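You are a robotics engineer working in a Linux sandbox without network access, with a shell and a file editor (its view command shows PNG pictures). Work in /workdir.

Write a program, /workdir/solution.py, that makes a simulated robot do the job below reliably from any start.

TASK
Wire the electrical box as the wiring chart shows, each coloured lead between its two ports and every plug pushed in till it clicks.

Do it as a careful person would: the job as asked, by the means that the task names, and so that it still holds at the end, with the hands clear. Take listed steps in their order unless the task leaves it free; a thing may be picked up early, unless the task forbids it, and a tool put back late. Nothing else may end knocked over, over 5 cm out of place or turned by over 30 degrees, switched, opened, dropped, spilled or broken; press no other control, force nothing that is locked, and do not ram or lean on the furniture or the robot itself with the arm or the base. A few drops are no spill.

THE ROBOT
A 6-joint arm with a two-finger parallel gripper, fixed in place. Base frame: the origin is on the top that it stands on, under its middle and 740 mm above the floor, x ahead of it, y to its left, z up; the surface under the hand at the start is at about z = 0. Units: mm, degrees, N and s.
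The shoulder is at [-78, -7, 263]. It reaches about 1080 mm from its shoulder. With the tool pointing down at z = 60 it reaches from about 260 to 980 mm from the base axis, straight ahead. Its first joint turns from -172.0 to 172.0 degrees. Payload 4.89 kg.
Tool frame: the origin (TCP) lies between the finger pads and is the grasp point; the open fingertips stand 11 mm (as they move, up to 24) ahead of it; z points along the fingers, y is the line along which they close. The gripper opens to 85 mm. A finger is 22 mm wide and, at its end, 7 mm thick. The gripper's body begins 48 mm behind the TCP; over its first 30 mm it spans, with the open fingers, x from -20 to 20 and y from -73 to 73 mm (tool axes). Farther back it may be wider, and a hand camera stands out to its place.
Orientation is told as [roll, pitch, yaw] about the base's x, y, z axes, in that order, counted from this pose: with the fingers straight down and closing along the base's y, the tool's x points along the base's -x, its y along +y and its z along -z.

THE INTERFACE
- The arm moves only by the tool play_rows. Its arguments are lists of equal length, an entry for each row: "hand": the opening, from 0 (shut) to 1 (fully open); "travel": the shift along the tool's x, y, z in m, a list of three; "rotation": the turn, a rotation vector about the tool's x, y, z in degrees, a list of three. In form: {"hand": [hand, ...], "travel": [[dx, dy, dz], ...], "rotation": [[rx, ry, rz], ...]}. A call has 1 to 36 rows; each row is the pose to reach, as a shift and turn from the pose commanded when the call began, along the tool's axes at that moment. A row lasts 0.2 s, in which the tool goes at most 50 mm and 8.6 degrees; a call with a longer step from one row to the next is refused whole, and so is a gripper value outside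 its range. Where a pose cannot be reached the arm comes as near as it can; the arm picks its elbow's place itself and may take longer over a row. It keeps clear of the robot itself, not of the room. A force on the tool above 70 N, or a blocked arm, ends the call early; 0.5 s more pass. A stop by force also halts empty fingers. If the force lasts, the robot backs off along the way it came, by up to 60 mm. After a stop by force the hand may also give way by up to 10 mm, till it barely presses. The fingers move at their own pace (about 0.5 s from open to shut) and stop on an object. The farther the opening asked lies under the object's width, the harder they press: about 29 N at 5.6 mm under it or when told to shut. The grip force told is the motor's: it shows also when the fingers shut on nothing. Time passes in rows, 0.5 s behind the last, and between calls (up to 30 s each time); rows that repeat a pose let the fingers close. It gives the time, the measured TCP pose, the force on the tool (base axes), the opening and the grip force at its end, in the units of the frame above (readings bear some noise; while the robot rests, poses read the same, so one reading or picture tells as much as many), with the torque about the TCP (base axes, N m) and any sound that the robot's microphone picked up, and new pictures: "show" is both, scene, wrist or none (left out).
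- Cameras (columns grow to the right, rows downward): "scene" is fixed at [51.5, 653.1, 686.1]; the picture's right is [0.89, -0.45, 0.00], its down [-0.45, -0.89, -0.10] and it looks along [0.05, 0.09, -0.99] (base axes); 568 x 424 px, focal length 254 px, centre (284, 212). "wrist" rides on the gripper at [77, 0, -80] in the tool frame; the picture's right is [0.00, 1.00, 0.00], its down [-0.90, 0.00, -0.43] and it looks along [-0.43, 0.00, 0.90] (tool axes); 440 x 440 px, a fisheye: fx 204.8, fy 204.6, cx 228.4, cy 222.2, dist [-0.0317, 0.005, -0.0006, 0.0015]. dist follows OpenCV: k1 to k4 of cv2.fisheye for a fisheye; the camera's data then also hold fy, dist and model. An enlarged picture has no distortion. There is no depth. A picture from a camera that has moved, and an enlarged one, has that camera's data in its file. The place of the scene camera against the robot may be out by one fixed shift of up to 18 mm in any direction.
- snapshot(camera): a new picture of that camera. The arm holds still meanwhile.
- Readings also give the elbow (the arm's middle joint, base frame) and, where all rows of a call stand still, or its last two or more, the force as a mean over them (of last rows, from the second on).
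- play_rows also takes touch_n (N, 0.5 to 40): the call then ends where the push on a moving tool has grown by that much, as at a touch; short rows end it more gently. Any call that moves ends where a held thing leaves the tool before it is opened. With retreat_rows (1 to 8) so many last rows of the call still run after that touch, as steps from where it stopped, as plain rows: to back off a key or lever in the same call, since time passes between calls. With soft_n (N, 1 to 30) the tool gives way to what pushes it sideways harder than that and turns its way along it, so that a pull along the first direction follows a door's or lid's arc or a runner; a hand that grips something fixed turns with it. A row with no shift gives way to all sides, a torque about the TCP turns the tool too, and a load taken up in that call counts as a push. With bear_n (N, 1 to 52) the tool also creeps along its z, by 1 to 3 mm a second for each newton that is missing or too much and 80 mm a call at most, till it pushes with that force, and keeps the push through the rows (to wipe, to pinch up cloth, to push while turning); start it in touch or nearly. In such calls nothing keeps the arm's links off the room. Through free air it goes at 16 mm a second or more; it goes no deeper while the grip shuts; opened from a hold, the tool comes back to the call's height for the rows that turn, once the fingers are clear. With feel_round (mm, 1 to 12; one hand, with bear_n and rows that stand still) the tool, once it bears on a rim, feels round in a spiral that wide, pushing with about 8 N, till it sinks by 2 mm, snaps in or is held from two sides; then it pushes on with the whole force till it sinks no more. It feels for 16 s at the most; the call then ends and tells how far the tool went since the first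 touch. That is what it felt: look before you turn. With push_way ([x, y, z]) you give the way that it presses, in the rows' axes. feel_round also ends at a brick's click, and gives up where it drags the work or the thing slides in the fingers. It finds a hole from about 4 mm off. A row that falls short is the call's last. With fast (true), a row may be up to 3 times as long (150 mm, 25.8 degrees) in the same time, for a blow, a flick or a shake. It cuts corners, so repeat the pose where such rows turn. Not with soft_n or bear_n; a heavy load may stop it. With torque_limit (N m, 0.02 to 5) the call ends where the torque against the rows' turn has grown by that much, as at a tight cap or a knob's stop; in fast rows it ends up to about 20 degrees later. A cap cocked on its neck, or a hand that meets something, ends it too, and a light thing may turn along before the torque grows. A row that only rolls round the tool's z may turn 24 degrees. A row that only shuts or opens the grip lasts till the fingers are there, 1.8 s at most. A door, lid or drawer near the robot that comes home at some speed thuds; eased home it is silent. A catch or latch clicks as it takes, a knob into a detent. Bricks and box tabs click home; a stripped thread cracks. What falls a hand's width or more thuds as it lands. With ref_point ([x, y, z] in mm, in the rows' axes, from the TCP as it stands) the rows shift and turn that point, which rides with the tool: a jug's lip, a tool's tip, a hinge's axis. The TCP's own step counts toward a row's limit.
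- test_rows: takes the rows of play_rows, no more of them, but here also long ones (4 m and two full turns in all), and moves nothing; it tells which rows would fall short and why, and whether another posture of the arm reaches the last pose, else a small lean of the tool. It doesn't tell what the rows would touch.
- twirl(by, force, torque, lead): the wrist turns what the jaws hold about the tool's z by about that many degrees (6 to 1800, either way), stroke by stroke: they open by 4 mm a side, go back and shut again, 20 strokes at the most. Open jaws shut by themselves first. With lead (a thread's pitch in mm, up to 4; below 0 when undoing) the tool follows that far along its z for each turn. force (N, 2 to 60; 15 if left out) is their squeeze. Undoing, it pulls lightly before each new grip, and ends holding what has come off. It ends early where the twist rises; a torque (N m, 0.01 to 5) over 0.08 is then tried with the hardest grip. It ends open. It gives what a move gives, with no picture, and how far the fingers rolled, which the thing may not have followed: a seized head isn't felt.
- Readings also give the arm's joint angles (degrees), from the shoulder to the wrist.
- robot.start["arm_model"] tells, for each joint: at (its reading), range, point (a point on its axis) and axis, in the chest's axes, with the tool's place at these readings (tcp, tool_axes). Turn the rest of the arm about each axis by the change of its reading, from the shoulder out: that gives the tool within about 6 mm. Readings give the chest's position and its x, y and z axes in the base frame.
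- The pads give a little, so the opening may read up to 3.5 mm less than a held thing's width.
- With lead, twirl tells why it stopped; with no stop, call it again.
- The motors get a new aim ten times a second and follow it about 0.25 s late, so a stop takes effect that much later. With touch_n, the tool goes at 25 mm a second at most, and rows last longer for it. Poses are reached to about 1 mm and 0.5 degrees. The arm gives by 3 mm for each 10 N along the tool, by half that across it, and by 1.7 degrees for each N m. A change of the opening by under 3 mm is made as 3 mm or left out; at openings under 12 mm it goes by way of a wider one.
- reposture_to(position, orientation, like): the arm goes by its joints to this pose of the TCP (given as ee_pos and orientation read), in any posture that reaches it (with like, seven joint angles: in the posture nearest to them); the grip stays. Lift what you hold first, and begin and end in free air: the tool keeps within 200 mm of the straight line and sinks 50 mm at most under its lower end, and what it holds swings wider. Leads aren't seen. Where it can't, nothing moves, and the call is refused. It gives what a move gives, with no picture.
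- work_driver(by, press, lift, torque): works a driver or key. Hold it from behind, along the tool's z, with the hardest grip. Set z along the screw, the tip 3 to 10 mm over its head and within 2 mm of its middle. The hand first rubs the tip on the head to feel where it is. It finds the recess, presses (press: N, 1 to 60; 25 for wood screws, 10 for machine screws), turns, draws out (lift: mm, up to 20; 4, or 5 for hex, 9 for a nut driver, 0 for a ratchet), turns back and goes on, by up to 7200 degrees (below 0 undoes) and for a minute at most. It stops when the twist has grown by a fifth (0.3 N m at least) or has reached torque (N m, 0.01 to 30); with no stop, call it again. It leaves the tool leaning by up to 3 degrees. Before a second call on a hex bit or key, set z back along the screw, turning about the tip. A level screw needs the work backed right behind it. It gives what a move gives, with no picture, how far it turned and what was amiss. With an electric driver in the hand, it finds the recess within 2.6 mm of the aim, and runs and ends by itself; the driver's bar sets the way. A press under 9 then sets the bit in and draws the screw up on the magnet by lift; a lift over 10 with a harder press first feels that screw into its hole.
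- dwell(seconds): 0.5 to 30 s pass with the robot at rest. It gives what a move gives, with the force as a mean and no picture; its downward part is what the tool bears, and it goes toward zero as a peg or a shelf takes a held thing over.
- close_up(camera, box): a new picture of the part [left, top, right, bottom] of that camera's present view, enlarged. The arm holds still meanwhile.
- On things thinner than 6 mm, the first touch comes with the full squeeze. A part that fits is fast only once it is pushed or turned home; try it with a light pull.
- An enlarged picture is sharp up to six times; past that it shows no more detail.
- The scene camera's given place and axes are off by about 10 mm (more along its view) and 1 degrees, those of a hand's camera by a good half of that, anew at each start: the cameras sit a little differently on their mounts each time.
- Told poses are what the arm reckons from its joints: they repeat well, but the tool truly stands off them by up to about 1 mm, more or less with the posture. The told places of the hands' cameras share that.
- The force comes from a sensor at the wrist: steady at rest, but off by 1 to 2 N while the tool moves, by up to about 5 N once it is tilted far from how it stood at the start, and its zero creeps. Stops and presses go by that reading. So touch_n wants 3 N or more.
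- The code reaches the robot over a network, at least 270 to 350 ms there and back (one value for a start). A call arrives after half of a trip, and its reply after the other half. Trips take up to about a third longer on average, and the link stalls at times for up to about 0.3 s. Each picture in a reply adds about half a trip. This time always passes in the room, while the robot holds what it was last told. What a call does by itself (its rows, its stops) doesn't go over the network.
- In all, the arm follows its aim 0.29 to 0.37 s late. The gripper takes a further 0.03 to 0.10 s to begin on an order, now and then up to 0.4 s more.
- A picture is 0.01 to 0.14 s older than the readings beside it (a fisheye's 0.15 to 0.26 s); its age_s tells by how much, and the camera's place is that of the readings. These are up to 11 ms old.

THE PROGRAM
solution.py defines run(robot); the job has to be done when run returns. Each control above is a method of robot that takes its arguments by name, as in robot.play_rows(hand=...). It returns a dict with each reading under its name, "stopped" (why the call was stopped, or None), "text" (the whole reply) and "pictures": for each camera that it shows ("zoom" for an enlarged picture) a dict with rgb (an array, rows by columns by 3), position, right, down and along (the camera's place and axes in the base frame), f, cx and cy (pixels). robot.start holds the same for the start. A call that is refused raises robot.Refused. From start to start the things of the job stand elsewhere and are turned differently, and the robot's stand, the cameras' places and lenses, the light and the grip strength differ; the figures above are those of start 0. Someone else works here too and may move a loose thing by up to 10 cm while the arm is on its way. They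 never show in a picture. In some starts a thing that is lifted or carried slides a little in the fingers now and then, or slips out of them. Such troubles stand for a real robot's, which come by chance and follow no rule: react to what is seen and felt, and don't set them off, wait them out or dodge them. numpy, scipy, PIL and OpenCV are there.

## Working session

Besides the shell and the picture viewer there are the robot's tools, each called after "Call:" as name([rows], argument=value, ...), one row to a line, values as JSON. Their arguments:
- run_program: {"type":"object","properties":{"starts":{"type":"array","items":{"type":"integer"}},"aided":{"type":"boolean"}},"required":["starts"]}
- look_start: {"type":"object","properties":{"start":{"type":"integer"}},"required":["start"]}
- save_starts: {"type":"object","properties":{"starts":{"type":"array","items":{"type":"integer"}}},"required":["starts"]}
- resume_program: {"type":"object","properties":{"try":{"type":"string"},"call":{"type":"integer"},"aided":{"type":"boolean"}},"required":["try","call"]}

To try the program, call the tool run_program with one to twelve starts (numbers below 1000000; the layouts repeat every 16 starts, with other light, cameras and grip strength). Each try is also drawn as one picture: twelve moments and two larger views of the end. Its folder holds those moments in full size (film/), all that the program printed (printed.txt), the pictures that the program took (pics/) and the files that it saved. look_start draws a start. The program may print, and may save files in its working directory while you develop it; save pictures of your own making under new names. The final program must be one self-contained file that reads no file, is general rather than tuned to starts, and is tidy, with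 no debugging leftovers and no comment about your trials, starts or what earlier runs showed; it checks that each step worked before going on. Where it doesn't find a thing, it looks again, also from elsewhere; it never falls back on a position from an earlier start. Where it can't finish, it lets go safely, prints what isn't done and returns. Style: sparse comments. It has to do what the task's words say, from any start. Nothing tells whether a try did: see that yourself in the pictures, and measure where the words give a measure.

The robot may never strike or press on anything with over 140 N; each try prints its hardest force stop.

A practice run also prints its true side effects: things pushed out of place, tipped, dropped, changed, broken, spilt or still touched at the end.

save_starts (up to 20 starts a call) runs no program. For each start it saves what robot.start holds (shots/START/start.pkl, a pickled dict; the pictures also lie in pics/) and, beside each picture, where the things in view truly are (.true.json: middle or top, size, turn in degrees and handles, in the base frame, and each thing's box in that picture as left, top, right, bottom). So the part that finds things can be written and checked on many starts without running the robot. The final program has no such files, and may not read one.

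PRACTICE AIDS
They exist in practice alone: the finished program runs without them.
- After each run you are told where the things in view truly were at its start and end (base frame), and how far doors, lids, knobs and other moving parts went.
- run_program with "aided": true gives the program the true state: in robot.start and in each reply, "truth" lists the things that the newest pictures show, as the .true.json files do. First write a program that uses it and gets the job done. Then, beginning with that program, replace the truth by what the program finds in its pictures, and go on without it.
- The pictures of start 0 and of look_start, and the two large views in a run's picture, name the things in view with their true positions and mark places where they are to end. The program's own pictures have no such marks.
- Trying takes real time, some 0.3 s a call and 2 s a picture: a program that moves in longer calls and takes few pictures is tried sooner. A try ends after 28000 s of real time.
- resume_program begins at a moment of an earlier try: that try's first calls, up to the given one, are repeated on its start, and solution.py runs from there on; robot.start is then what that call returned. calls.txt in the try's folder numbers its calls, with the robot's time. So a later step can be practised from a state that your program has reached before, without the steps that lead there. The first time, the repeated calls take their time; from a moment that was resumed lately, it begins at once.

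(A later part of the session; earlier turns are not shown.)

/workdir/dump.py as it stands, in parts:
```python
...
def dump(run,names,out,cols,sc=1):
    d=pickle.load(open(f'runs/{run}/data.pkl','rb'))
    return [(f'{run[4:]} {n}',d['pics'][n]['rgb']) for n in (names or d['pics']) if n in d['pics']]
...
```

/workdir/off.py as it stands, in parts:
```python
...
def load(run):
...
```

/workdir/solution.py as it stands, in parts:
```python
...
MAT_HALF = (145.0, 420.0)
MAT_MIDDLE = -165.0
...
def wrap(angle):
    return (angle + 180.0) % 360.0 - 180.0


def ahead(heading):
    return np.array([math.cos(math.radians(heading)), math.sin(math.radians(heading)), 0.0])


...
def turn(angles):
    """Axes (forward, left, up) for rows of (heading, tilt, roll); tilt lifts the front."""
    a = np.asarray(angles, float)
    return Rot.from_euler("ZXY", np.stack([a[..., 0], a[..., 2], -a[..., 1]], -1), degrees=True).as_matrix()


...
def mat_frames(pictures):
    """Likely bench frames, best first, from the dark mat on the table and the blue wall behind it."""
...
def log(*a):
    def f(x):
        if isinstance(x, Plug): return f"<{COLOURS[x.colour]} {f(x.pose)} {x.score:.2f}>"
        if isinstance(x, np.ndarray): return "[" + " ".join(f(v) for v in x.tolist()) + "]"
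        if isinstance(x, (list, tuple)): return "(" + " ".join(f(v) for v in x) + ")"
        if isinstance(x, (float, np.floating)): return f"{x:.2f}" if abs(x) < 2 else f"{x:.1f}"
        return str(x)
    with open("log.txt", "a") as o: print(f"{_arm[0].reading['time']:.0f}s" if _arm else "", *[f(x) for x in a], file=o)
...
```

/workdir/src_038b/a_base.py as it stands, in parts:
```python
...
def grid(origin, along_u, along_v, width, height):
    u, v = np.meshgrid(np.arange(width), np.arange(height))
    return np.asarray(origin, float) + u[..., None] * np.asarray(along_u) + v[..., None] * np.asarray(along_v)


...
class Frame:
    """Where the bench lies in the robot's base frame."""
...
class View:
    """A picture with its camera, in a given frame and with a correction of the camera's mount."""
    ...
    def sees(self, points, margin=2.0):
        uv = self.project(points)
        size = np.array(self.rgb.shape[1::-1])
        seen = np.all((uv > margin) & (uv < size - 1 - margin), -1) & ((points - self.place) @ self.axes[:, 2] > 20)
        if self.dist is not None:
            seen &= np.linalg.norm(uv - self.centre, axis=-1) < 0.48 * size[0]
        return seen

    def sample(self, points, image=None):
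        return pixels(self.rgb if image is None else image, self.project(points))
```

View /workdir/runs/042_start133/film.png

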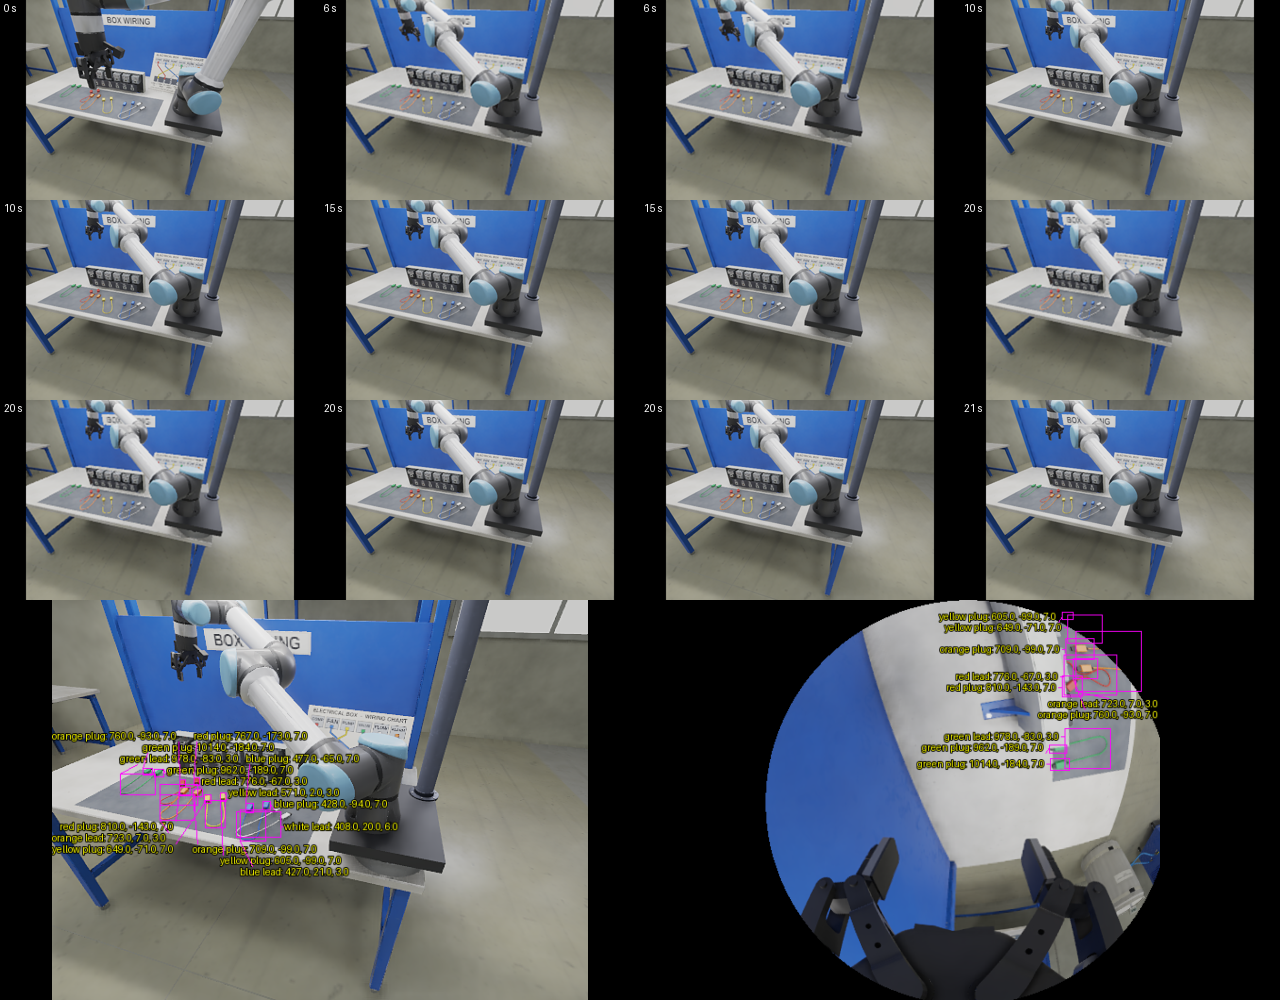

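```bash
cd /workdir; cat > t38.py <<'E'
import sys,cv2,numpy as np
ims=[cv2.imread(f) for f in sys.argv[1:]]
h=max(i.shape[0] for i in ims)
ims=[np.pad(i,((0,h-i.shape[0]),(0,0),(0,0))) for i in ims]
cv2.imwrite('v/t.png',np.hstack(ims))
E
python3 t38.py runs/042_start133/pics/000_scene.png runs/042_start133/pics/000_wrist.png runs/042_start133/pics/004_scene.png; cat runs/042_start133/pics/000_scene.json; cat matf.py | head -60; ls shots; cat lib.py | head -60
```

```text
{"position": [57.3, 622.8, 541.5], "right": [-0.9663, -0.2575, 0.0], "down": [-0.136, 0.5104, -0.8491], "along": [0.2186, -0.8205, -0.5282], "f": 286.2, "cx": 284.0, "cy": 212.0, "age_s": 0.084}from lib import *
import time
def sample(cam,P,img=None):
    uv=project(cam,P).astype(np.float32)
    img=cam['rgb'] if img is None else img
    h,w=img.shape[:2]
    ok=((P-cam['position'])@cam['along']>20)&(uv[...,0]>1)&(uv[...,0]<w-2)&(uv[...,1]>1)&(uv[...,1]<h-2)
    if cam.get('model')=='fisheye': ok&=np.hypot(uv[...,0]-cam['cx'],uv[...,1]-cam['cy'])<212
    return cv2.remap(img,uv[...,0],uv[...,1],cv2.INTER_LINEAR),ok
def find_mat(cams):
    S=6.; n=220
    g=np.arange(-n,n+1)*S
    X,Y=np.meshgrid(g,g); P=np.stack([X,Y,0*X],-1)
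    layers=[]
    for c in cams:
        im,ok=sample(c,P); im=im.astype(np.float32)+4
        sat=1-im.min(2)/im.max(2)
        blue=(im[...,2]>1.5*im[...,0])&ok
        layers.append(np.dstack([np.log(im.mean(2)),(ok&(sat<0.33)&(im.max(2)>45)),blue,ok&~blue]).astype(np.float32))
    out=[]
    a,b=int(round(420/S)),int(round(145/S))
    for ang in np.arange(0,180,2.):
        M=cv2.getRotationMatrix2D((n,n),ang,1); tot=0; wall=0
        for lay in layers:
            r=cv2.warpAffine(lay,M,(2*n+1,2*n+1)); lum,ok=r[...,0],r[...,1]>0.9
            for ax,half,other in ((0,b,a),(1,a,b)):
                d=(np.roll(lum,-2,ax)-np.roll(lum,2,ax))*(np.roll(ok,-2,ax)&np.roll(ok,2,ax))
                for sg in (1,-1):
                    e=np.clip((sg*d-0.15)/0.25,0,1)
                    e=cv2.boxFilter(e,-1,(2*other,3) if ax==0 else (3,2*other))
                    tot=tot+np.roll(e,-sg*half,ax)*(1.0 if ax==0 else 0.6)
            wall=wall+r[...,2]
        v,u=np.unravel_index(np.argmax(tot),tot.shape)
        xs=slice(max(u-a,0),u+a)
        side=wall[v+85:v+130,xs].sum()-wall[max(v-130,0):max(v-85,0),xs].sum()
        c,s=np.cos(np.radians(ang)),np.sin(np.radians(ang))
        p=np.array([c*(u-n)-s*(v-n),s*(u-n)+c*(v-n)])*S
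        out.append((tot[v,u],p,ang if side>0 else ang-180,side))
    out.sort(key=lambda t:-t[0])
    return out
if __name__=='__main__':
  for i in range(16):
    s=pickle.load(open(f'shots/{i}/start.pkl','rb')); t=time.time()
    for cams in (['scene','wrist'],['scene']):
        o=find_mat([s['pictures'][c] for c in cams])
        sec=[k for k in o if abs((k[2]-o[0][2]+90)%180-90)>12][0]
        print(i,round(o[0][0],2),o[0][1].round(),o[0][2],int(o[0][3]),'second',round(sec[0],2),end='  |  ')
    print(round(time.time()-t,1))
0
1
10
11
12
13
14
15
2
3
4
5
6
7
8
9
import numpy as np, cv2, pickle, math
from scipy.spatial.transform import Rotation as Rot
R0 = np.diag([-1.0, 1.0, -1.0])
def rot_of(o): return Rot.from_euler('xyz', o, degrees=True).as_matrix() @ R0
def ori_of(R): return Rot.from_matrix(R @ R0).as_euler('xyz', degrees=True)
def tool_rot(head, tilt):
    return Rot.from_euler('ZY', [head, -tilt], degrees=True).as_matrix() @ R0
class Arm:
    def __init__(s, robot):
        s.r = robot; s.last = robot.start; s.hand = robot.start['grip_width']/85.0; s.hand=min(1,s.hand); s.n=0
    @property
    def p(s): return np.array(s.last['ee_pos'], float)
    @property
    def R(s): return rot_of(s.last['orientation'])
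    def go(s, p, R=None, hand=None, step=45, astep=8, hold=0, **kw):
        if hand is not None: s.hand = hand
        while True:
            p0, Ra = s.p, s.R
            if R is None: R = Ra
            d = Ra.T @ (np.array(p, float) - p0)
            rv = Rot.from_matrix(Ra.T @ R).as_rotvec(degrees=True)
            n = int(max(1, math.ceil(np.linalg.norm(d)/step), math.ceil(np.linalg.norm(rv)/astep)))
            m = min(n, 36-hold)
            fr = [(i+1)/n for i in range(m)] + [m/n]*hold
            s.last = s.r.play_rows(hand=[s.hand]*len(fr), travel=[list(d*f/1000) for f in fr], rotation=[list(rv*f) for f in fr], **kw)
            if m == n or s.last['stopped']: return s.last
    def save(s, rep, name):
        pickle.dump({k:v for k,v in rep.items()}, open(name+'.pkl','wb'))
def project(c, P):
    P = np.asarray(P, float) - c['position']
    x, y, z = P @ c['right'], P @ c['down'], P @ c['along']
    if c.get('model') == 'fisheye':
        r = np.hypot(x, y) + 1e-9
        t = np.arctan2(r, z); k = c['dist']; t2 = t*t
        td = t*(1+t2*(k[0]+t2*(k[1]+t2*(k[2]+t2*k[3]))))
        return np.stack([c['cx']+c['f']*td*x/r, c['cy']+c['fy']*td*y/r], -1)
    return np.stack([c['cx']+c['f']*x/z, c['cy']+c.get('fy',c['f'])*y/z], -1)
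def rays(c, uv):
    uv = np.asarray(uv, float)
    x = (uv[...,0]-c['cx'])/c['f']; y = (uv[...,1]-c['cy'])/c.get('fy', c['f'])
    z = np.ones_like(x)
    if c.get('model') == 'fisheye':
        td = np.hypot(x, y)+1e-9; t = td.copy(); k = c['dist']
        for _ in range(8):
            t2=t*t; t = td/(1+t2*(k[0]+t2*(k[1]+t2*(k[2]+t2*k[3]))))
        x, y, z = x/td*np.sin(t), y/td*np.sin(t), np.cos(t)
    d = x[...,None]*c['right']+y[...,None]*c['down']+z[...,None]*c['along']
    return d/np.linalg.norm(d,axis=-1,keepdims=True)
def on_z(c, uv, z):
    d = rays(c, uv); return c['position'] + d*((z-c['position'][2])/d[...,2])[...,None]
def tri(obs):
    A=np.zeros((3,3)); b=np.zeros(3)
    for c,uv in obs:
        d=rays(c,uv); M=np.eye(3)-np.outer(d,d); A+=M; b+=M@c['position']
    return np.linalg.solve(A,b)
def ortho(c,O,U,V,w,h,s):
    u,v=np.meshgrid(np.arange(int(w*s))/s,np.arange(int(h*s))/s)
    P=np.array(O)+u[...,None]*np.array(U)+v[...,None]*np.array(V)
    m=project(c,P).astype(np.float32)
    return cv2.remap(c['rgb'],m[...,0],m[...,1],cv2.INTER_CUBIC)
```

View /workdir/v/t.png

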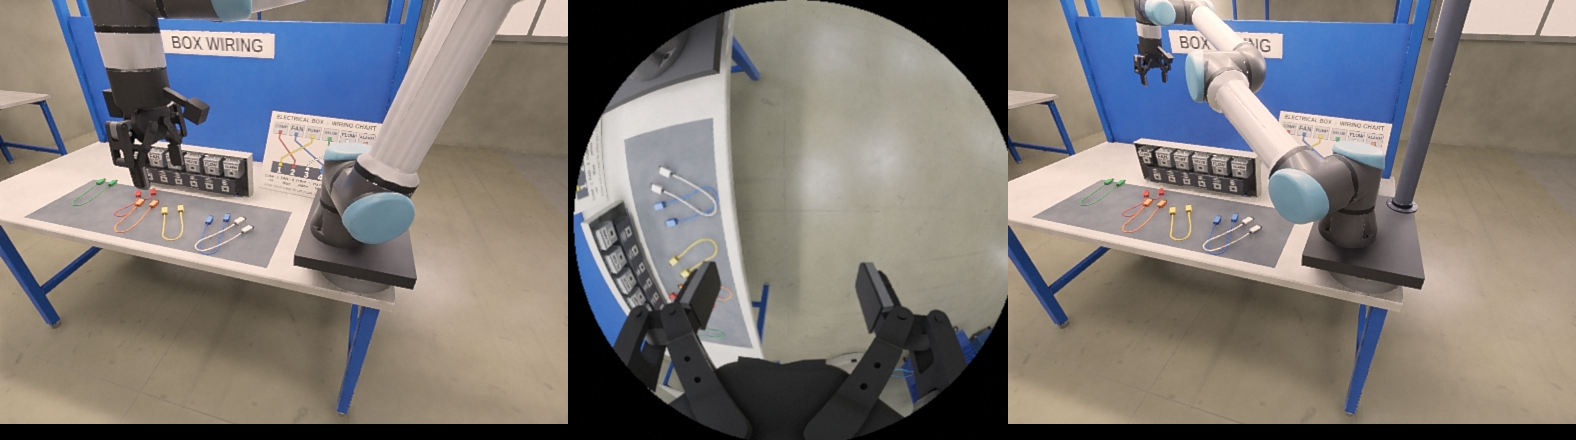

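```bash
cd /workdir; cat off.py | head -40; cat > t39.py <<'E'
import sys,glob,json,re,os,time,pickle
import numpy as np,cv2
exec(open('solution.py').read().split('# ---------------------------------------------------------------- holding')[0])
def pic(f):
    d=json.load(open(f+'.json')); d['rgb']=cv2.imread(f+'.png')[...,::-1].copy(); return d
TRUE={}
for f in glob.glob('runs/04*/log.txt')+glob.glob('runs/03[28]*/log.txt'):
    m=re.search(r'CAL \[([^\]]*)\]',open(f).read())
    if m: TRUE[int(re.search(r'start(\d+)',f)[1])%16]=np.array(m[1].split(),float)
def cases():
    seen={}
    for d in sorted(glob.glob('runs/*_start*')):
        s=int(re.search(r'start(\d+)',d)[1])
        if os.path.exists(d+'/pics/000_scene.png') and s not in seen and 'resum' not in d:
            seen[s]=[pic(d+'/pics/000_'+c) for c in('scene','wrist')]
    for d in glob.glob('shots/*'):
        s=int(d.split('/')[1]); st=pickle.load(open(d+'/start.pkl','rb'))
        seen[s]=[st['pictures'][c] for c in('scene','wrist')]
    return dict(sorted(seen.items()))
if __name__=='__main__':
    for k in sorted(TRUE): print(k,TRUE[k])
    C=cases()
    for s in map(int,sys.argv[1:]):
        for p in (C[s],C[s][:1],C[s][1:]):
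            print(s,[f.values.round() for f in mat_frames([(q,None) for q in p])])
E
python3 t39.py 133 5
```

```text
import pickle,glob,sys,os
import numpy as np
np.set_printoptions(precision=2,suppress=True,linewidth=170)
G={}
for f in sorted(glob.glob('/workdir/src/[a-h]_*.py')): exec(compile(open(f).read(),f,'exec'),G)
globals().update(G)
def load(run):
    d=pickle.load(open(f'/workdir/runs/{run}/data.pkl','rb'))
    fr=Frame(*d['frame']); d['F']=fr
    d['V']={k:View(p,fr,d['mount']) for k,p in d['pics'].items()}
    T=[]
    tr=[d['truth'][i] for i in sorted(d['truth']) if i<3]
    seen={}
    for t in tr:
        for th in (t['things'] if isinstance(t,dict) else t or []):
            if 'plug' in th['name']: seen[(th['name'],tuple(th['centre']))]=th
    for th in seen.values():
        c=fr.axes.T@(th['centre']-fr.origin); h=wrap(th['yaw']+90-fr.values[3])
        T.append((th['name'].split()[0],c-5.5*ahead(h),h))
    d['T']=T
    return d
RUNS=[os.path.basename(os.path.dirname(p)) for p in sorted(glob.glob('/workdir/runs/*/data.pkl'))]
def look(run,n):
    d=pickle.load(open(glob.glob(f'/workdir/runs/{run}*')[0]+f'/look{n:03d}.pkl','rb')); v=View(d['picture'],Frame(*d['frame']),d['mount']); v.pose=d['pose']; v.time=d['time']; return v
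def nlooks(run): return len(glob.glob(f'/workdir/runs/{run}*/look*.pkl'))
0 [2.196e+02 5.998e+02 3.800e-01 8.000e-02]
1 [599.7  -80.5    0.89  89.9 ]
2 [ 602.2  -218.4     0.83  -89.9 ]
3 [ 6.003e+02 -2.197e+02  5.200e-01 -9.010e+01]
4 [ 6.494e+02  1.691e+02 -4.600e-01  9.000e+01]
5 [ 6.506e+02 -2.191e+02 -1.700e-01 -9.000e+01]
6 [6.500e+02 1.692e+02 2.100e-01 8.990e+01]
7 [ 2.196e+02  6.003e+02  1.900e-01 -3.000e-02]
8 [2.187e+02 6.000e+02 3.000e-01 7.000e-02]
9 [ 5.437e+02  2.332e+02  5.000e-01 -4.510e+01]
10 [ 3.398e+02 -5.787e+02 -1.100e-01 -1.348e+02]
11 [ 2.687e+02 -5.790e+02  4.900e-01 -1.350e+02]
13 [ 2.199e+02  5.998e+02  3.400e-01 -1.000e-02]
14 [ 6.504e+02 -3.100e+01  5.700e-01  9.000e+01]
15 [ 5.996e+02 -8.110e+01  3.000e-02  9.000e+01]
133 [array([ 882., -585.,    0.,  -90.]), array([ 882., -255.,    0.,   90.])]
133 [array([ 197., -359.,    0.,    4.]), array([-133., -382.,    0., -176.])]
133 [array([ 648., -231.,    0.,  -90.]), array([648.,  99.,   0.,  90.])]
5 [array([ 653., -224.,    0.,  -92.]), array([664., 106.,   0.,  88.])]
5 [array([ 634., -229.,    0.,  -92.]), array([646., 101.,   0.,  88.])]
5 [array([ 666., -219.,    0.,  -90.]), array([666., 111.,   0.,  90.])]
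```

Call:
save_starts(starts=[5000,5001,5002,5003,5004,5005,5006,5007,5008,5009,5010,5011,5012,5013,5014,5015,5016,5017,5018,5019])

```text
shots/5000: start.pkl, pics/000_scene.true.json, pics/000_wrist.true.json
shots/5001: start.pkl, pics/000_scene.true.json, pics/000_wrist.true.json
shots/5002: start.pkl, pics/000_scene.true.json, pics/000_wrist.true.json
shots/5003: start.pkl, pics/000_scene.true.json, pics/000_wrist.true.json
shots/5004: start.pkl, pics/000_scene.true.json, pics/000_wrist.true.json
shots/5005: start.pkl, pics/000_scene.true.json, pics/000_wrist.true.json
shots/5006: start.pkl, pics/000_scene.true.json, pics/000_wrist.true.json
shots/5007: start.pkl, pics/000_scene.true.json, pics/000_wrist.true.json
shots/5008: start.pkl, pics/000_scene.true.json, pics/000_wrist.true.json
shots/5009: start.pkl, pics/000_scene.true.json, pics/000_wrist.true.json
shots/5010: start.pkl, pics/000_scene.true.json, pics/000_wrist.true.json
shots/5011: start.pkl, pics/000_scene.true.json, pics/000_wrist.true.json
shots/5012: start.pkl, pics/000_scene.true.json, pics/000_wrist.true.json
shots/5013: start.pkl, pics/000_scene.true.json, pics/000_wrist.true.json
shots/5014: start.pkl, pics/000_scene.true.json, pics/000_wrist.true.json
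shots/5015: start.pkl, pics/000_scene.true.json, pics/000_wrist.true.json
shots/5016: start.pkl, pics/000_scene.true.json, pics/000_wrist.true.json
shots/5017: start.pkl, pics/000_scene.true.json, pics/000_wrist.true.json
shots/5018: start.pkl, pics/000_scene.true.json, pics/000_wrist.true.json
shots/5019: start.pkl, pics/000_scene.true.json, pics/000_wrist.true.json
```

Call:
save_starts(starts=[5020,5021,5022,5023,5024,5025,5026,5027,5028,5029,5030,5031,5032,5033,5034,5035,5036,5037,5038,5039])

```text
shots/5020: start.pkl, pics/000_scene.true.json, pics/000_wrist.true.json
shots/5021: start.pkl, pics/000_scene.true.json, pics/000_wrist.true.json
shots/5022: start.pkl, pics/000_scene.true.json, pics/000_wrist.true.json
shots/5023: start.pkl, pics/000_scene.true.json, pics/000_wrist.true.json
shots/5024: start.pkl, pics/000_scene.true.json, pics/000_wrist.true.json
shots/5025: start.pkl, pics/000_scene.true.json, pics/000_wrist.true.json
shots/5026: start.pkl, pics/000_scene.true.json, pics/000_wrist.true.json
shots/5027: start.pkl, pics/000_scene.true.json, pics/000_wrist.true.json
shots/5028: start.pkl, pics/000_scene.true.json, pics/000_wrist.true.json
shots/5029: start.pkl, pics/000_scene.true.json, pics/000_wrist.true.json
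shots/5030: start.pkl, pics/000_scene.true.json, pics/000_wrist.true.json
shots/5031: start.pkl, pics/000_scene.true.json, pics/000_wrist.true.json
shots/5032: start.pkl, pics/000_scene.true.json, pics/000_wrist.true.json
shots/5033: start.pkl, pics/000_scene.true.json, pics/000_wrist.true.json
shots/5034: start.pkl, pics/000_scene.true.json, pics/000_wrist.true.json
shots/5035: start.pkl, pics/000_scene.true.json, pics/000_wrist.true.json
shots/5036: start.pkl, pics/000_scene.true.json, pics/000_wrist.true.json
shots/5037: start.pkl, pics/000_scene.true.json, pics/000_wrist.true.json
shots/5038: start.pkl, pics/000_scene.true.json, pics/000_wrist.true.json
shots/5039: start.pkl, pics/000_scene.true.json, pics/000_wrist.true.json
```

Call:
save_starts(starts=[5040,5041,5042,5043,5044,5045,5046,5047,5048,5049,5050,5051,5052,5053,5054,5055,5056,5057,5058,5059])

```text
shots/5040: start.pkl, pics/000_scene.true.json, pics/000_wrist.true.json
shots/5041: start.pkl, pics/000_scene.true.json, pics/000_wrist.true.json
shots/5042: start.pkl, pics/000_scene.true.json, pics/000_wrist.true.json
shots/5043: start.pkl, pics/000_scene.true.json, pics/000_wrist.true.json
shots/5044: start.pkl, pics/000_scene.true.json, pics/000_wrist.true.json
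shots/5045: start.pkl, pics/000_scene.true.json, pics/000_wrist.true.json
shots/5046: start.pkl, pics/000_scene.true.json, pics/000_wrist.true.json
shots/5047: start.pkl, pics/000_scene.true.json, pics/000_wrist.true.json
shots/5048: start.pkl, pics/000_scene.true.json, pics/000_wrist.true.json
shots/5049: start.pkl, pics/000_scene.true.json, pics/000_wrist.true.json
shots/5050: start.pkl, pics/000_scene.true.json, pics/000_wrist.true.json
shots/5051: start.pkl, pics/000_scene.true.json, pics/000_wrist.true.json
shots/5052: start.pkl, pics/000_scene.true.json, pics/000_wrist.true.json
shots/5053: start.pkl, pics/000_scene.true.json, pics/000_wrist.true.json
shots/5054: start.pkl, pics/000_scene.true.json, pics/000_wrist.true.json
shots/5055: start.pkl, pics/000_scene.true.json, pics/000_wrist.true.json
shots/5056: start.pkl, pics/000_scene.true.json, pics/000_wrist.true.json
shots/5057: start.pkl, pics/000_scene.true.json, pics/000_wrist.true.json
shots/5058: start.pkl, pics/000_scene.true.json, pics/000_wrist.true.json
shots/5059: start.pkl, pics/000_scene.true.json, pics/000_wrist.true.json
```

Call:
save_starts(starts=[5060,5061,5062,5063,5064,5065,5066,5067,5068,5069,5070,5071,5072,5073,5074,5075,5076,5077,5078,5079])

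```text
shots/5060: start.pkl, pics/000_scene.true.json, pics/000_wrist.true.json
shots/5061: start.pkl, pics/000_scene.true.json, pics/000_wrist.true.json
shots/5062: start.pkl, pics/000_scene.true.json, pics/000_wrist.true.json
shots/5063: start.pkl, pics/000_scene.true.json, pics/000_wrist.true.json
shots/5064: start.pkl, pics/000_scene.true.json, pics/000_wrist.true.json
shots/5065: start.pkl, pics/000_scene.true.json, pics/000_wrist.true.json
shots/5066: start.pkl, pics/000_scene.true.json, pics/000_wrist.true.json
shots/5067: start.pkl, pics/000_scene.true.json, pics/000_wrist.true.json
shots/5068: start.pkl, pics/000_scene.true.json, pics/000_wrist.true.json
shots/5069: start.pkl, pics/000_scene.true.json, pics/000_wrist.true.json
shots/5070: start.pkl, pics/000_scene.true.json, pics/000_wrist.true.json
shots/5071: start.pkl, pics/000_scene.true.json, pics/000_wrist.true.json
shots/5072: start.pkl, pics/000_scene.true.json, pics/000_wrist.true.json
shots/5073: start.pkl, pics/000_scene.true.json, pics/000_wrist.true.json
shots/5074: start.pkl, pics/000_scene.true.json, pics/000_wrist.true.json
shots/5075: start.pkl, pics/000_scene.true.json, pics/000_wrist.true.json
shots/5076: start.pkl, pics/000_scene.true.json, pics/000_wrist.true.json
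shots/5077: start.pkl, pics/000_scene.true.json, pics/000_wrist.true.json
shots/5078: start.pkl, pics/000_scene.true.json, pics/000_wrist.true.json
shots/5079: start.pkl, pics/000_scene.true.json, pics/000_wrist.true.json
```

```bash
cd /workdir; cat > t40.py <<'E'
from t39 import *
for f in glob.glob('runs/0[23]*/log.txt'):
    m=re.search(r'CAL \[([^\]]*)\]',open(f).read()); k=int(re.search(r'start(\d+)',f)[1])%16
    if m and k not in TRUE: TRUE[k]=np.array(m[1].split(),float)
C=cases()
pickle.dump((C,TRUE),open('cases.pkl','wb'))
print(len(C),sorted(TRUE))
tiles=[]
for s in (133,5,5013,5029):
    row=[]
    for p in C[s]:
        v=View(p,Frame(*TRUE[s%16])); pts=grid([400,800,0],[0,-4,0],[-4,0,0],400,240)
        im=v.sample(pts)*v.sees(pts)[...,None]
        im=np.ascontiguousarray(im); cv2.rectangle(im,(95,105),(305,177),(255,0,255),1); row.append(im)
    tiles.append(np.hstack(row))
cv2.imwrite('v/t.png',np.vstack([np.hstack(tiles[:2]),np.hstack(tiles[2:])])[...,::-1])
E
python3 t40.py
```

```text
182 [0, 1, 2, 3, 4, 5, 6, 7, 8, 9, 10, 11, 12, 13, 14, 15]
```

View /workdir/v/t.png

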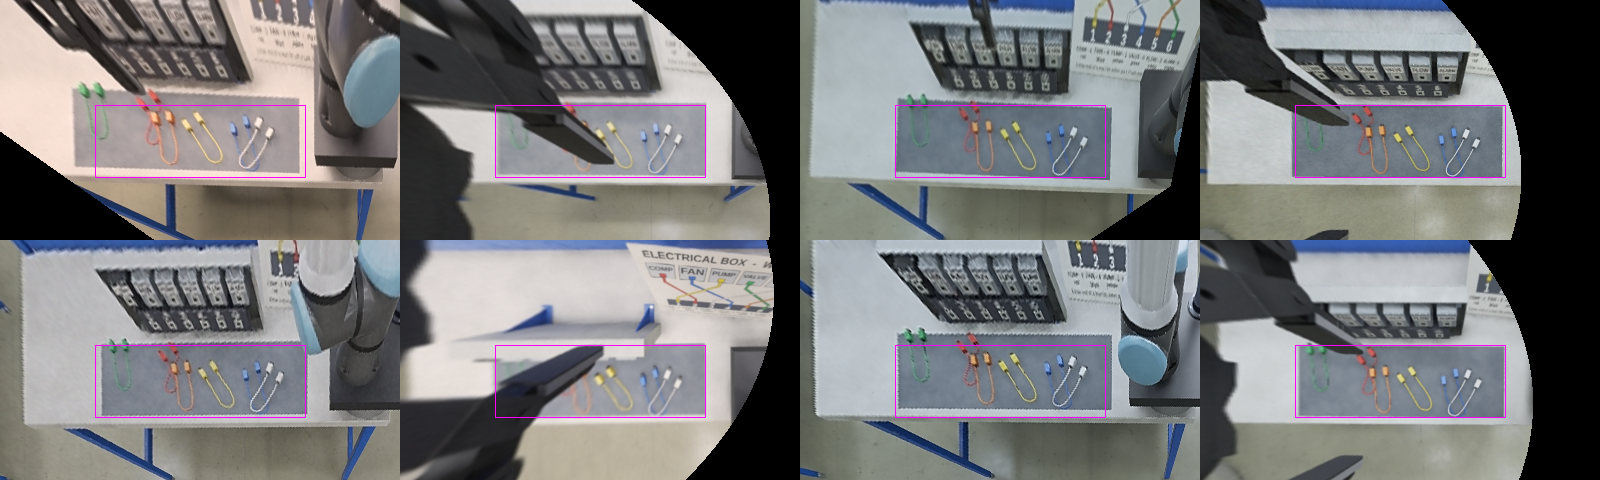

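```bash
cd /workdir; cat > t41.py <<'E'
import sys,pickle,time
import numpy as np,cv2
np.set_printoptions(precision=2,suppress=True,linewidth=170)
exec(open('solution.py').read().split('# ---------------------------------------------------------------- holding')[0])
C,TRUE=pickle.load(open('cases.pkl','rb'))
CELL,SPAN=12.0,115
def ground_layers(picture):
    points = grid([-SPAN * CELL, -SPAN * CELL, 0], [CELL, 0, 0], [0, CELL, 0], 2 * SPAN + 1, 2 * SPAN + 1)
    view = View(picture, Frame())
    rgb, seen = view.sample(points).astype(np.float32) + 4, view.sees(points)
    light = rgb.mean(2)
    near = seen & (np.linalg.norm(points, axis=2) < 1000)
    white = np.median(rgb[near & (light >= np.percentile(light[near], 90))], 0)
    rgb /= white
    light, cool = rgb.mean(2), np.log(rgb[..., 2] / rgb[..., 0])
    table = (light > 0.78) & (abs(cool) < 0.15)
    mat = (light > 0.3) & (light < 0.75) & (cool > -0.03) & (cool < 0.35)
    return np.dstack([seen & mat, seen & table, seen & (cool > 0.6), seen & (light < 0.3)]).astype(np.float32)
def mat_frame(pictures):
    layers = sum(ground_layers(p) for p in pictures) / len(pictures)
    deep, wide = (2 * int(half / CELL) + 1 for half in MAT_HALF)
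    found = []
    for heading in np.arange(0, 180, 3.0):
        mat, table, blue, dark = np.moveaxis(cv2.warpAffine(layers, cv2.getRotationMatrix2D((SPAN, SPAN), heading, 1), layers.shape[:2]), 2, 0)
        inner, outer = (cv2.boxFilter(mat - table, -1, (deep + rim, wide + rim), normalize=False, borderType=cv2.BORDER_CONSTANT) for rim in (0, 8))
        score = inner / (deep * wide) - (outer - inner) / (8 * (deep + wide + 8))
        v, u = np.unravel_index(np.argmax(score), score.shape)
        behind = (blue + table)[max(v - wide // 2, 0):v + wide // 2]
        side = behind[:, u + 18:u + 65].sum() - behind[:, max(u - 65, 0):max(u - 18, 0)].sum()
        found.append((score[v, u], turn([heading, 0, 0]) @ [(u - SPAN) * CELL, (v - SPAN) * CELL, 0], heading if side > 0 else heading-180, abs(side)/wide/47))
    found.sort(key=lambda f:-f[0])
    sc, middle, heading, side = found[0]
    second=next((f[0] for f in found if np.linalg.norm(f[1]-middle)>200 or abs((f[2]-heading+90)%180-90)>30),0)
    return Frame(*(middle - MAT_MIDDLE * ahead(heading)), wrap(heading)), sc, second, side
if __name__=='__main__':
    t=time.time()
    for name,sl in (('both',slice(0,2)),('scene',slice(0,1)),('wrist',slice(1,2))):
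        R=[]
        for s,p in C.items():
            f,sc,sec,side=mat_frame(p[sl]); T=TRUE[s%16]
            R.append((s,np.linalg.norm((f.values-T)[:2]),abs(wrap(f.values[3]-T[3])),sc,sec,side))
        R=np.array(R); bad=(R[:,1]>100)|(R[:,2]>12)
        print(name,'bad',bad.sum(),'err pct',np.percentile(R[~bad,1],[50,90,100]),np.percentile(R[~bad,2],[50,90,100]),'score',np.percentile(R[~bad,3],[0,10,50]),'side',np.percentile(R[~bad,5],[0,10,50]),time.time()-t)
        print(R[bad][:25])
        if name=='both': print(R[np.argsort(R[:,3])[:10]])
E
python3 t41.py
```

```text
both bad 17 err pct [15.63 30.12 54.64] [0.08 0.1  3.2 ] score [0.77 0.95 1.23] side [0.   0.17 0.49] 13.014010190963745
[[  11.    348.42  180.      1.15    0.46    0.55]
 [  22.    310.36  179.9     0.96    0.46    0.12]
 [  23.    336.6   179.97    1.38    0.47    0.13]
 [  24.    323.92  179.93    1.35    0.41    0.04]
 [  87.    336.6   179.97    1.26    0.5     0.61]
 [ 139.    336.65  180.      1.25    0.47    0.44]
 [5015.    337.48  179.97    0.86    0.57    0.05]
 [5016.    335.91  179.93    1.41    0.48    0.18]
 [5021.    337.11  179.99    0.54    0.51    0.24]
 [5030.    322.21  179.9     1.19    0.55    0.2 ]
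 [5031.    348.82  179.97    1.27    0.48    0.36]
 [5040.    324.81  179.92    0.89    0.46    0.2 ]
 [5063.    324.81  179.97    1.2     0.45    0.18]
 [5069.    349.1   179.99    0.96    0.45    0.08]
 [5070.    302.15  180.      1.11    0.57    0.23]
 [5072.    336.6   179.92    1.32    0.54    0.51]
 [5077.    336.11  180.      0.96    0.54    0.1 ]]
[[5021.    337.11  179.99    0.54    0.51    0.24]
 [ 133.     36.77    0.      0.77    0.54    0.31]
 [5005.     22.5     0.01    0.82    0.35    0.89]
 [ 136.     13.28    0.07    0.83    0.36    0.89]
 [  19.     31.55    0.1     0.84    0.38    0.63]
 [  28.     29.13    3.      0.84    0.35    0.64]
 [5015.    337.48  179.97    0.86    0.57    0.05]
 [5062.     30.12    3.1     0.86    0.41    0.66]
 [  21.     31.34    0.      0.86    0.43    0.58]
 [ 126.     16.18    0.      0.88    0.37    0.65]]
scene bad 22 err pct [21.23 42.68 92.96] [0.08 0.1  3.  ] score [0.84 1.22 1.39] side [0.04 0.17 0.56] 23.2473304271698
[[   7.    324.81  179.97    1.49    0.54    0.04]
 [  11.    348.42  180.      1.56    0.76    0.26]
 [  23.    336.6   179.97    1.7     0.6     0.35]
 [  24.    311.93  179.93    1.5     0.59    0.29]
 [  87.    336.6   179.97    1.67    0.78    0.8 ]
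 [ 103.    325.51  179.97    1.29    0.97    0.45]
 [ 119.    326.62  179.97    1.56    0.94    0.11]
 [ 135.    337.43  179.97    1.65    0.57    0.24]
 [ 138.    457.62    0.2     0.61    0.51    0.29]
 [ 139.    336.65  180.      1.48    0.91    0.31]
 [5015.    349.45  179.97    1.54    0.65    0.14]
 [5018.    310.11  179.8     1.21    0.62    0.15]
 [5021.    337.11  179.99    1.18    0.74    0.05]
 [5031.    348.82  179.97    1.58    0.58    0.59]
 [5040.    324.81  179.92    1.48    0.59    0.  ]
 [5053.    349.1   179.99    1.61    0.56    0.19]
 [5063.    324.81  179.97    1.6     0.55    0.06]
 [5064.    336.56  179.93    1.64    0.55    0.15]
 [5069.    349.1   179.99    1.53    0.57    0.11]
 [5070.    302.77  180.      1.55    0.59    0.05]
 [5072.    336.6   179.92    1.62    0.78    0.76]
 [5079.    324.83  179.97    1.22    0.66    0.38]]
wrist bad 36 err pct [13.41 30.12 60.55] [0.1 3.  8.9] score [0.41 0.86 1.25] side [0.01 0.12 0.47] 34.33524012565613
[[  11.    324.62  180.      0.9     0.46    0.81]
 [  12.    324.1   180.      1.17    0.53    0.07]
 [  13.    590.04   72.01    0.61    0.48    0.21]
 [  19.    113.72   14.9     0.56    0.44    0.71]
 [  21.    136.1    21.      0.67    0.59    0.65]
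 [  22.    322.36  179.9     1.26    0.58    0.33]
 [  54.    322.36  179.9     1.42    0.7     0.34]
 [  82.    323.41  179.9     0.96    0.56    0.07]
 [  87.    336.82  179.97    0.85    0.57    0.42]
 [  95.    336.13  180.      0.92    0.7     0.2 ]
 [  99.    214.98    8.9     0.68    0.45    0.69]
 [ 120.    692.32    3.07    0.41    0.4     0.22]
 [ 129.    324.5   179.9     1.4     0.64    0.17]
 [ 131.    324.7   179.9     1.18    0.59    0.11]
 [ 139.    324.42  180.      1.08    0.5     0.58]
 [5002.    304.78   11.8     0.66    0.65    0.19]
 [5005.    101.83    0.01    0.45    0.3     0.89]
 [5007.    180.81  180.      0.64    0.59    0.1 ]
 [5015.    132.19  179.97    0.87    0.82    0.15]
 [5016.    335.91  179.93    1.16    0.8     0.44]
 [5021.    764.94   39.01    0.6     0.6     0.16]
 [5030.    322.21  179.9     1.04    0.52    0.46]
 [5031.    324.83  179.97    1.38    0.66    0.15]
 [5032.    335.7   179.93    1.21    0.62    0.07]
 [5040.    811.54  179.92    0.61    0.61    0.21]]
```

```bash
cd /workdir; cat > t42.py <<'E'
from t41 import *
def layers(picture,frame):
    points = grid([-SPAN * CELL, -SPAN * CELL, 0], [CELL, 0, 0], [0, CELL, 0], 2 * SPAN + 1, 2 * SPAN + 1)
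    view = View(picture, Frame())
    rgb, seen = view.sample(points).astype(np.float32) + 4, view.sees(points)
    light = rgb.mean(2)
    near = seen & (np.linalg.norm(points, axis=2) < 1000)
    white = np.median(rgb[near & (light >= np.percentile(light[near], 90))], 0)
    points=grid([-965,-480,0],[10,0,0],[0,10,0],161,97)
    view=View(picture,frame); rgb, seen = (view.sample(points).astype(np.float32) + 4)/white, view.sees(points)
    light, cool = rgb.mean(2), np.log(rgb[..., 2] / rgb[..., 0])
    return np.dstack([seen&(light>.78)&(abs(cool)<.08),seen&(cool>.6),seen&(cool<-.1)&(light>.3),seen&(light<.3),seen]).astype(float),rgb*seen[...,None]
R=[];ims=[]
for s,p in C.items():
    L=[layers(q,Frame(*TRUE[s%16])) for q in p]
    l=sum(a for a,b in L)/2; pr=l.mean(0); d=pr[81:]-pr[:80][::-1]
    R.append([s,d[19:50,0].mean(),d[51:80,1].mean(),-d[19:80,2].mean(),d[17:35,3].mean()])
    if s in (11,87,5031,5072): ims.append(np.hstack([b for a,b in L]))
R=np.array(R)
for k in range(1,5): print(k,np.percentile(R[:,k],[0,2,10,50]),R[R[:,k]<=0,0])
t=R[:,1]+R[:,2]+R[:,3]; print(np.sort(t)[:10]); t=2*R[:,2]+R[:,3]; print(np.sort(t)[:10])
cv2.imwrite('v/t.png',cv2.resize(np.clip(np.vstack([np.hstack(ims[:2]),np.hstack(ims[2:])])*220,0,255).astype(np.uint8)[...,::-1],None,fx=2,fy=2))
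E
python3 t42.py
```

```text
1 [-0.2  -0.01  0.22  0.5 ] [  11.   87.  139. 5072.]
2 [0.   0.05 0.25 0.58] [5040.]
3 [-0.01  0.03  0.14  0.45] [ 136. 5024.]
4 [-0.09 -0.07 -0.01  0.08] [   4.   11.   14.   19.   21.   53.   59.   67.   69.  103.  118.  126.  132.  134.  139. 5003. 5010. 5013. 5014. 5018. 5028. 5050. 5052. 5054. 5055. 5060. 5062.]
[0.04 0.07 0.31 0.48 0.61 0.67 0.79 0.82 0.82 0.83]
[0.2  0.42 0.45 0.61 0.64 0.65 0.68 0.68 0.72 0.77]
```

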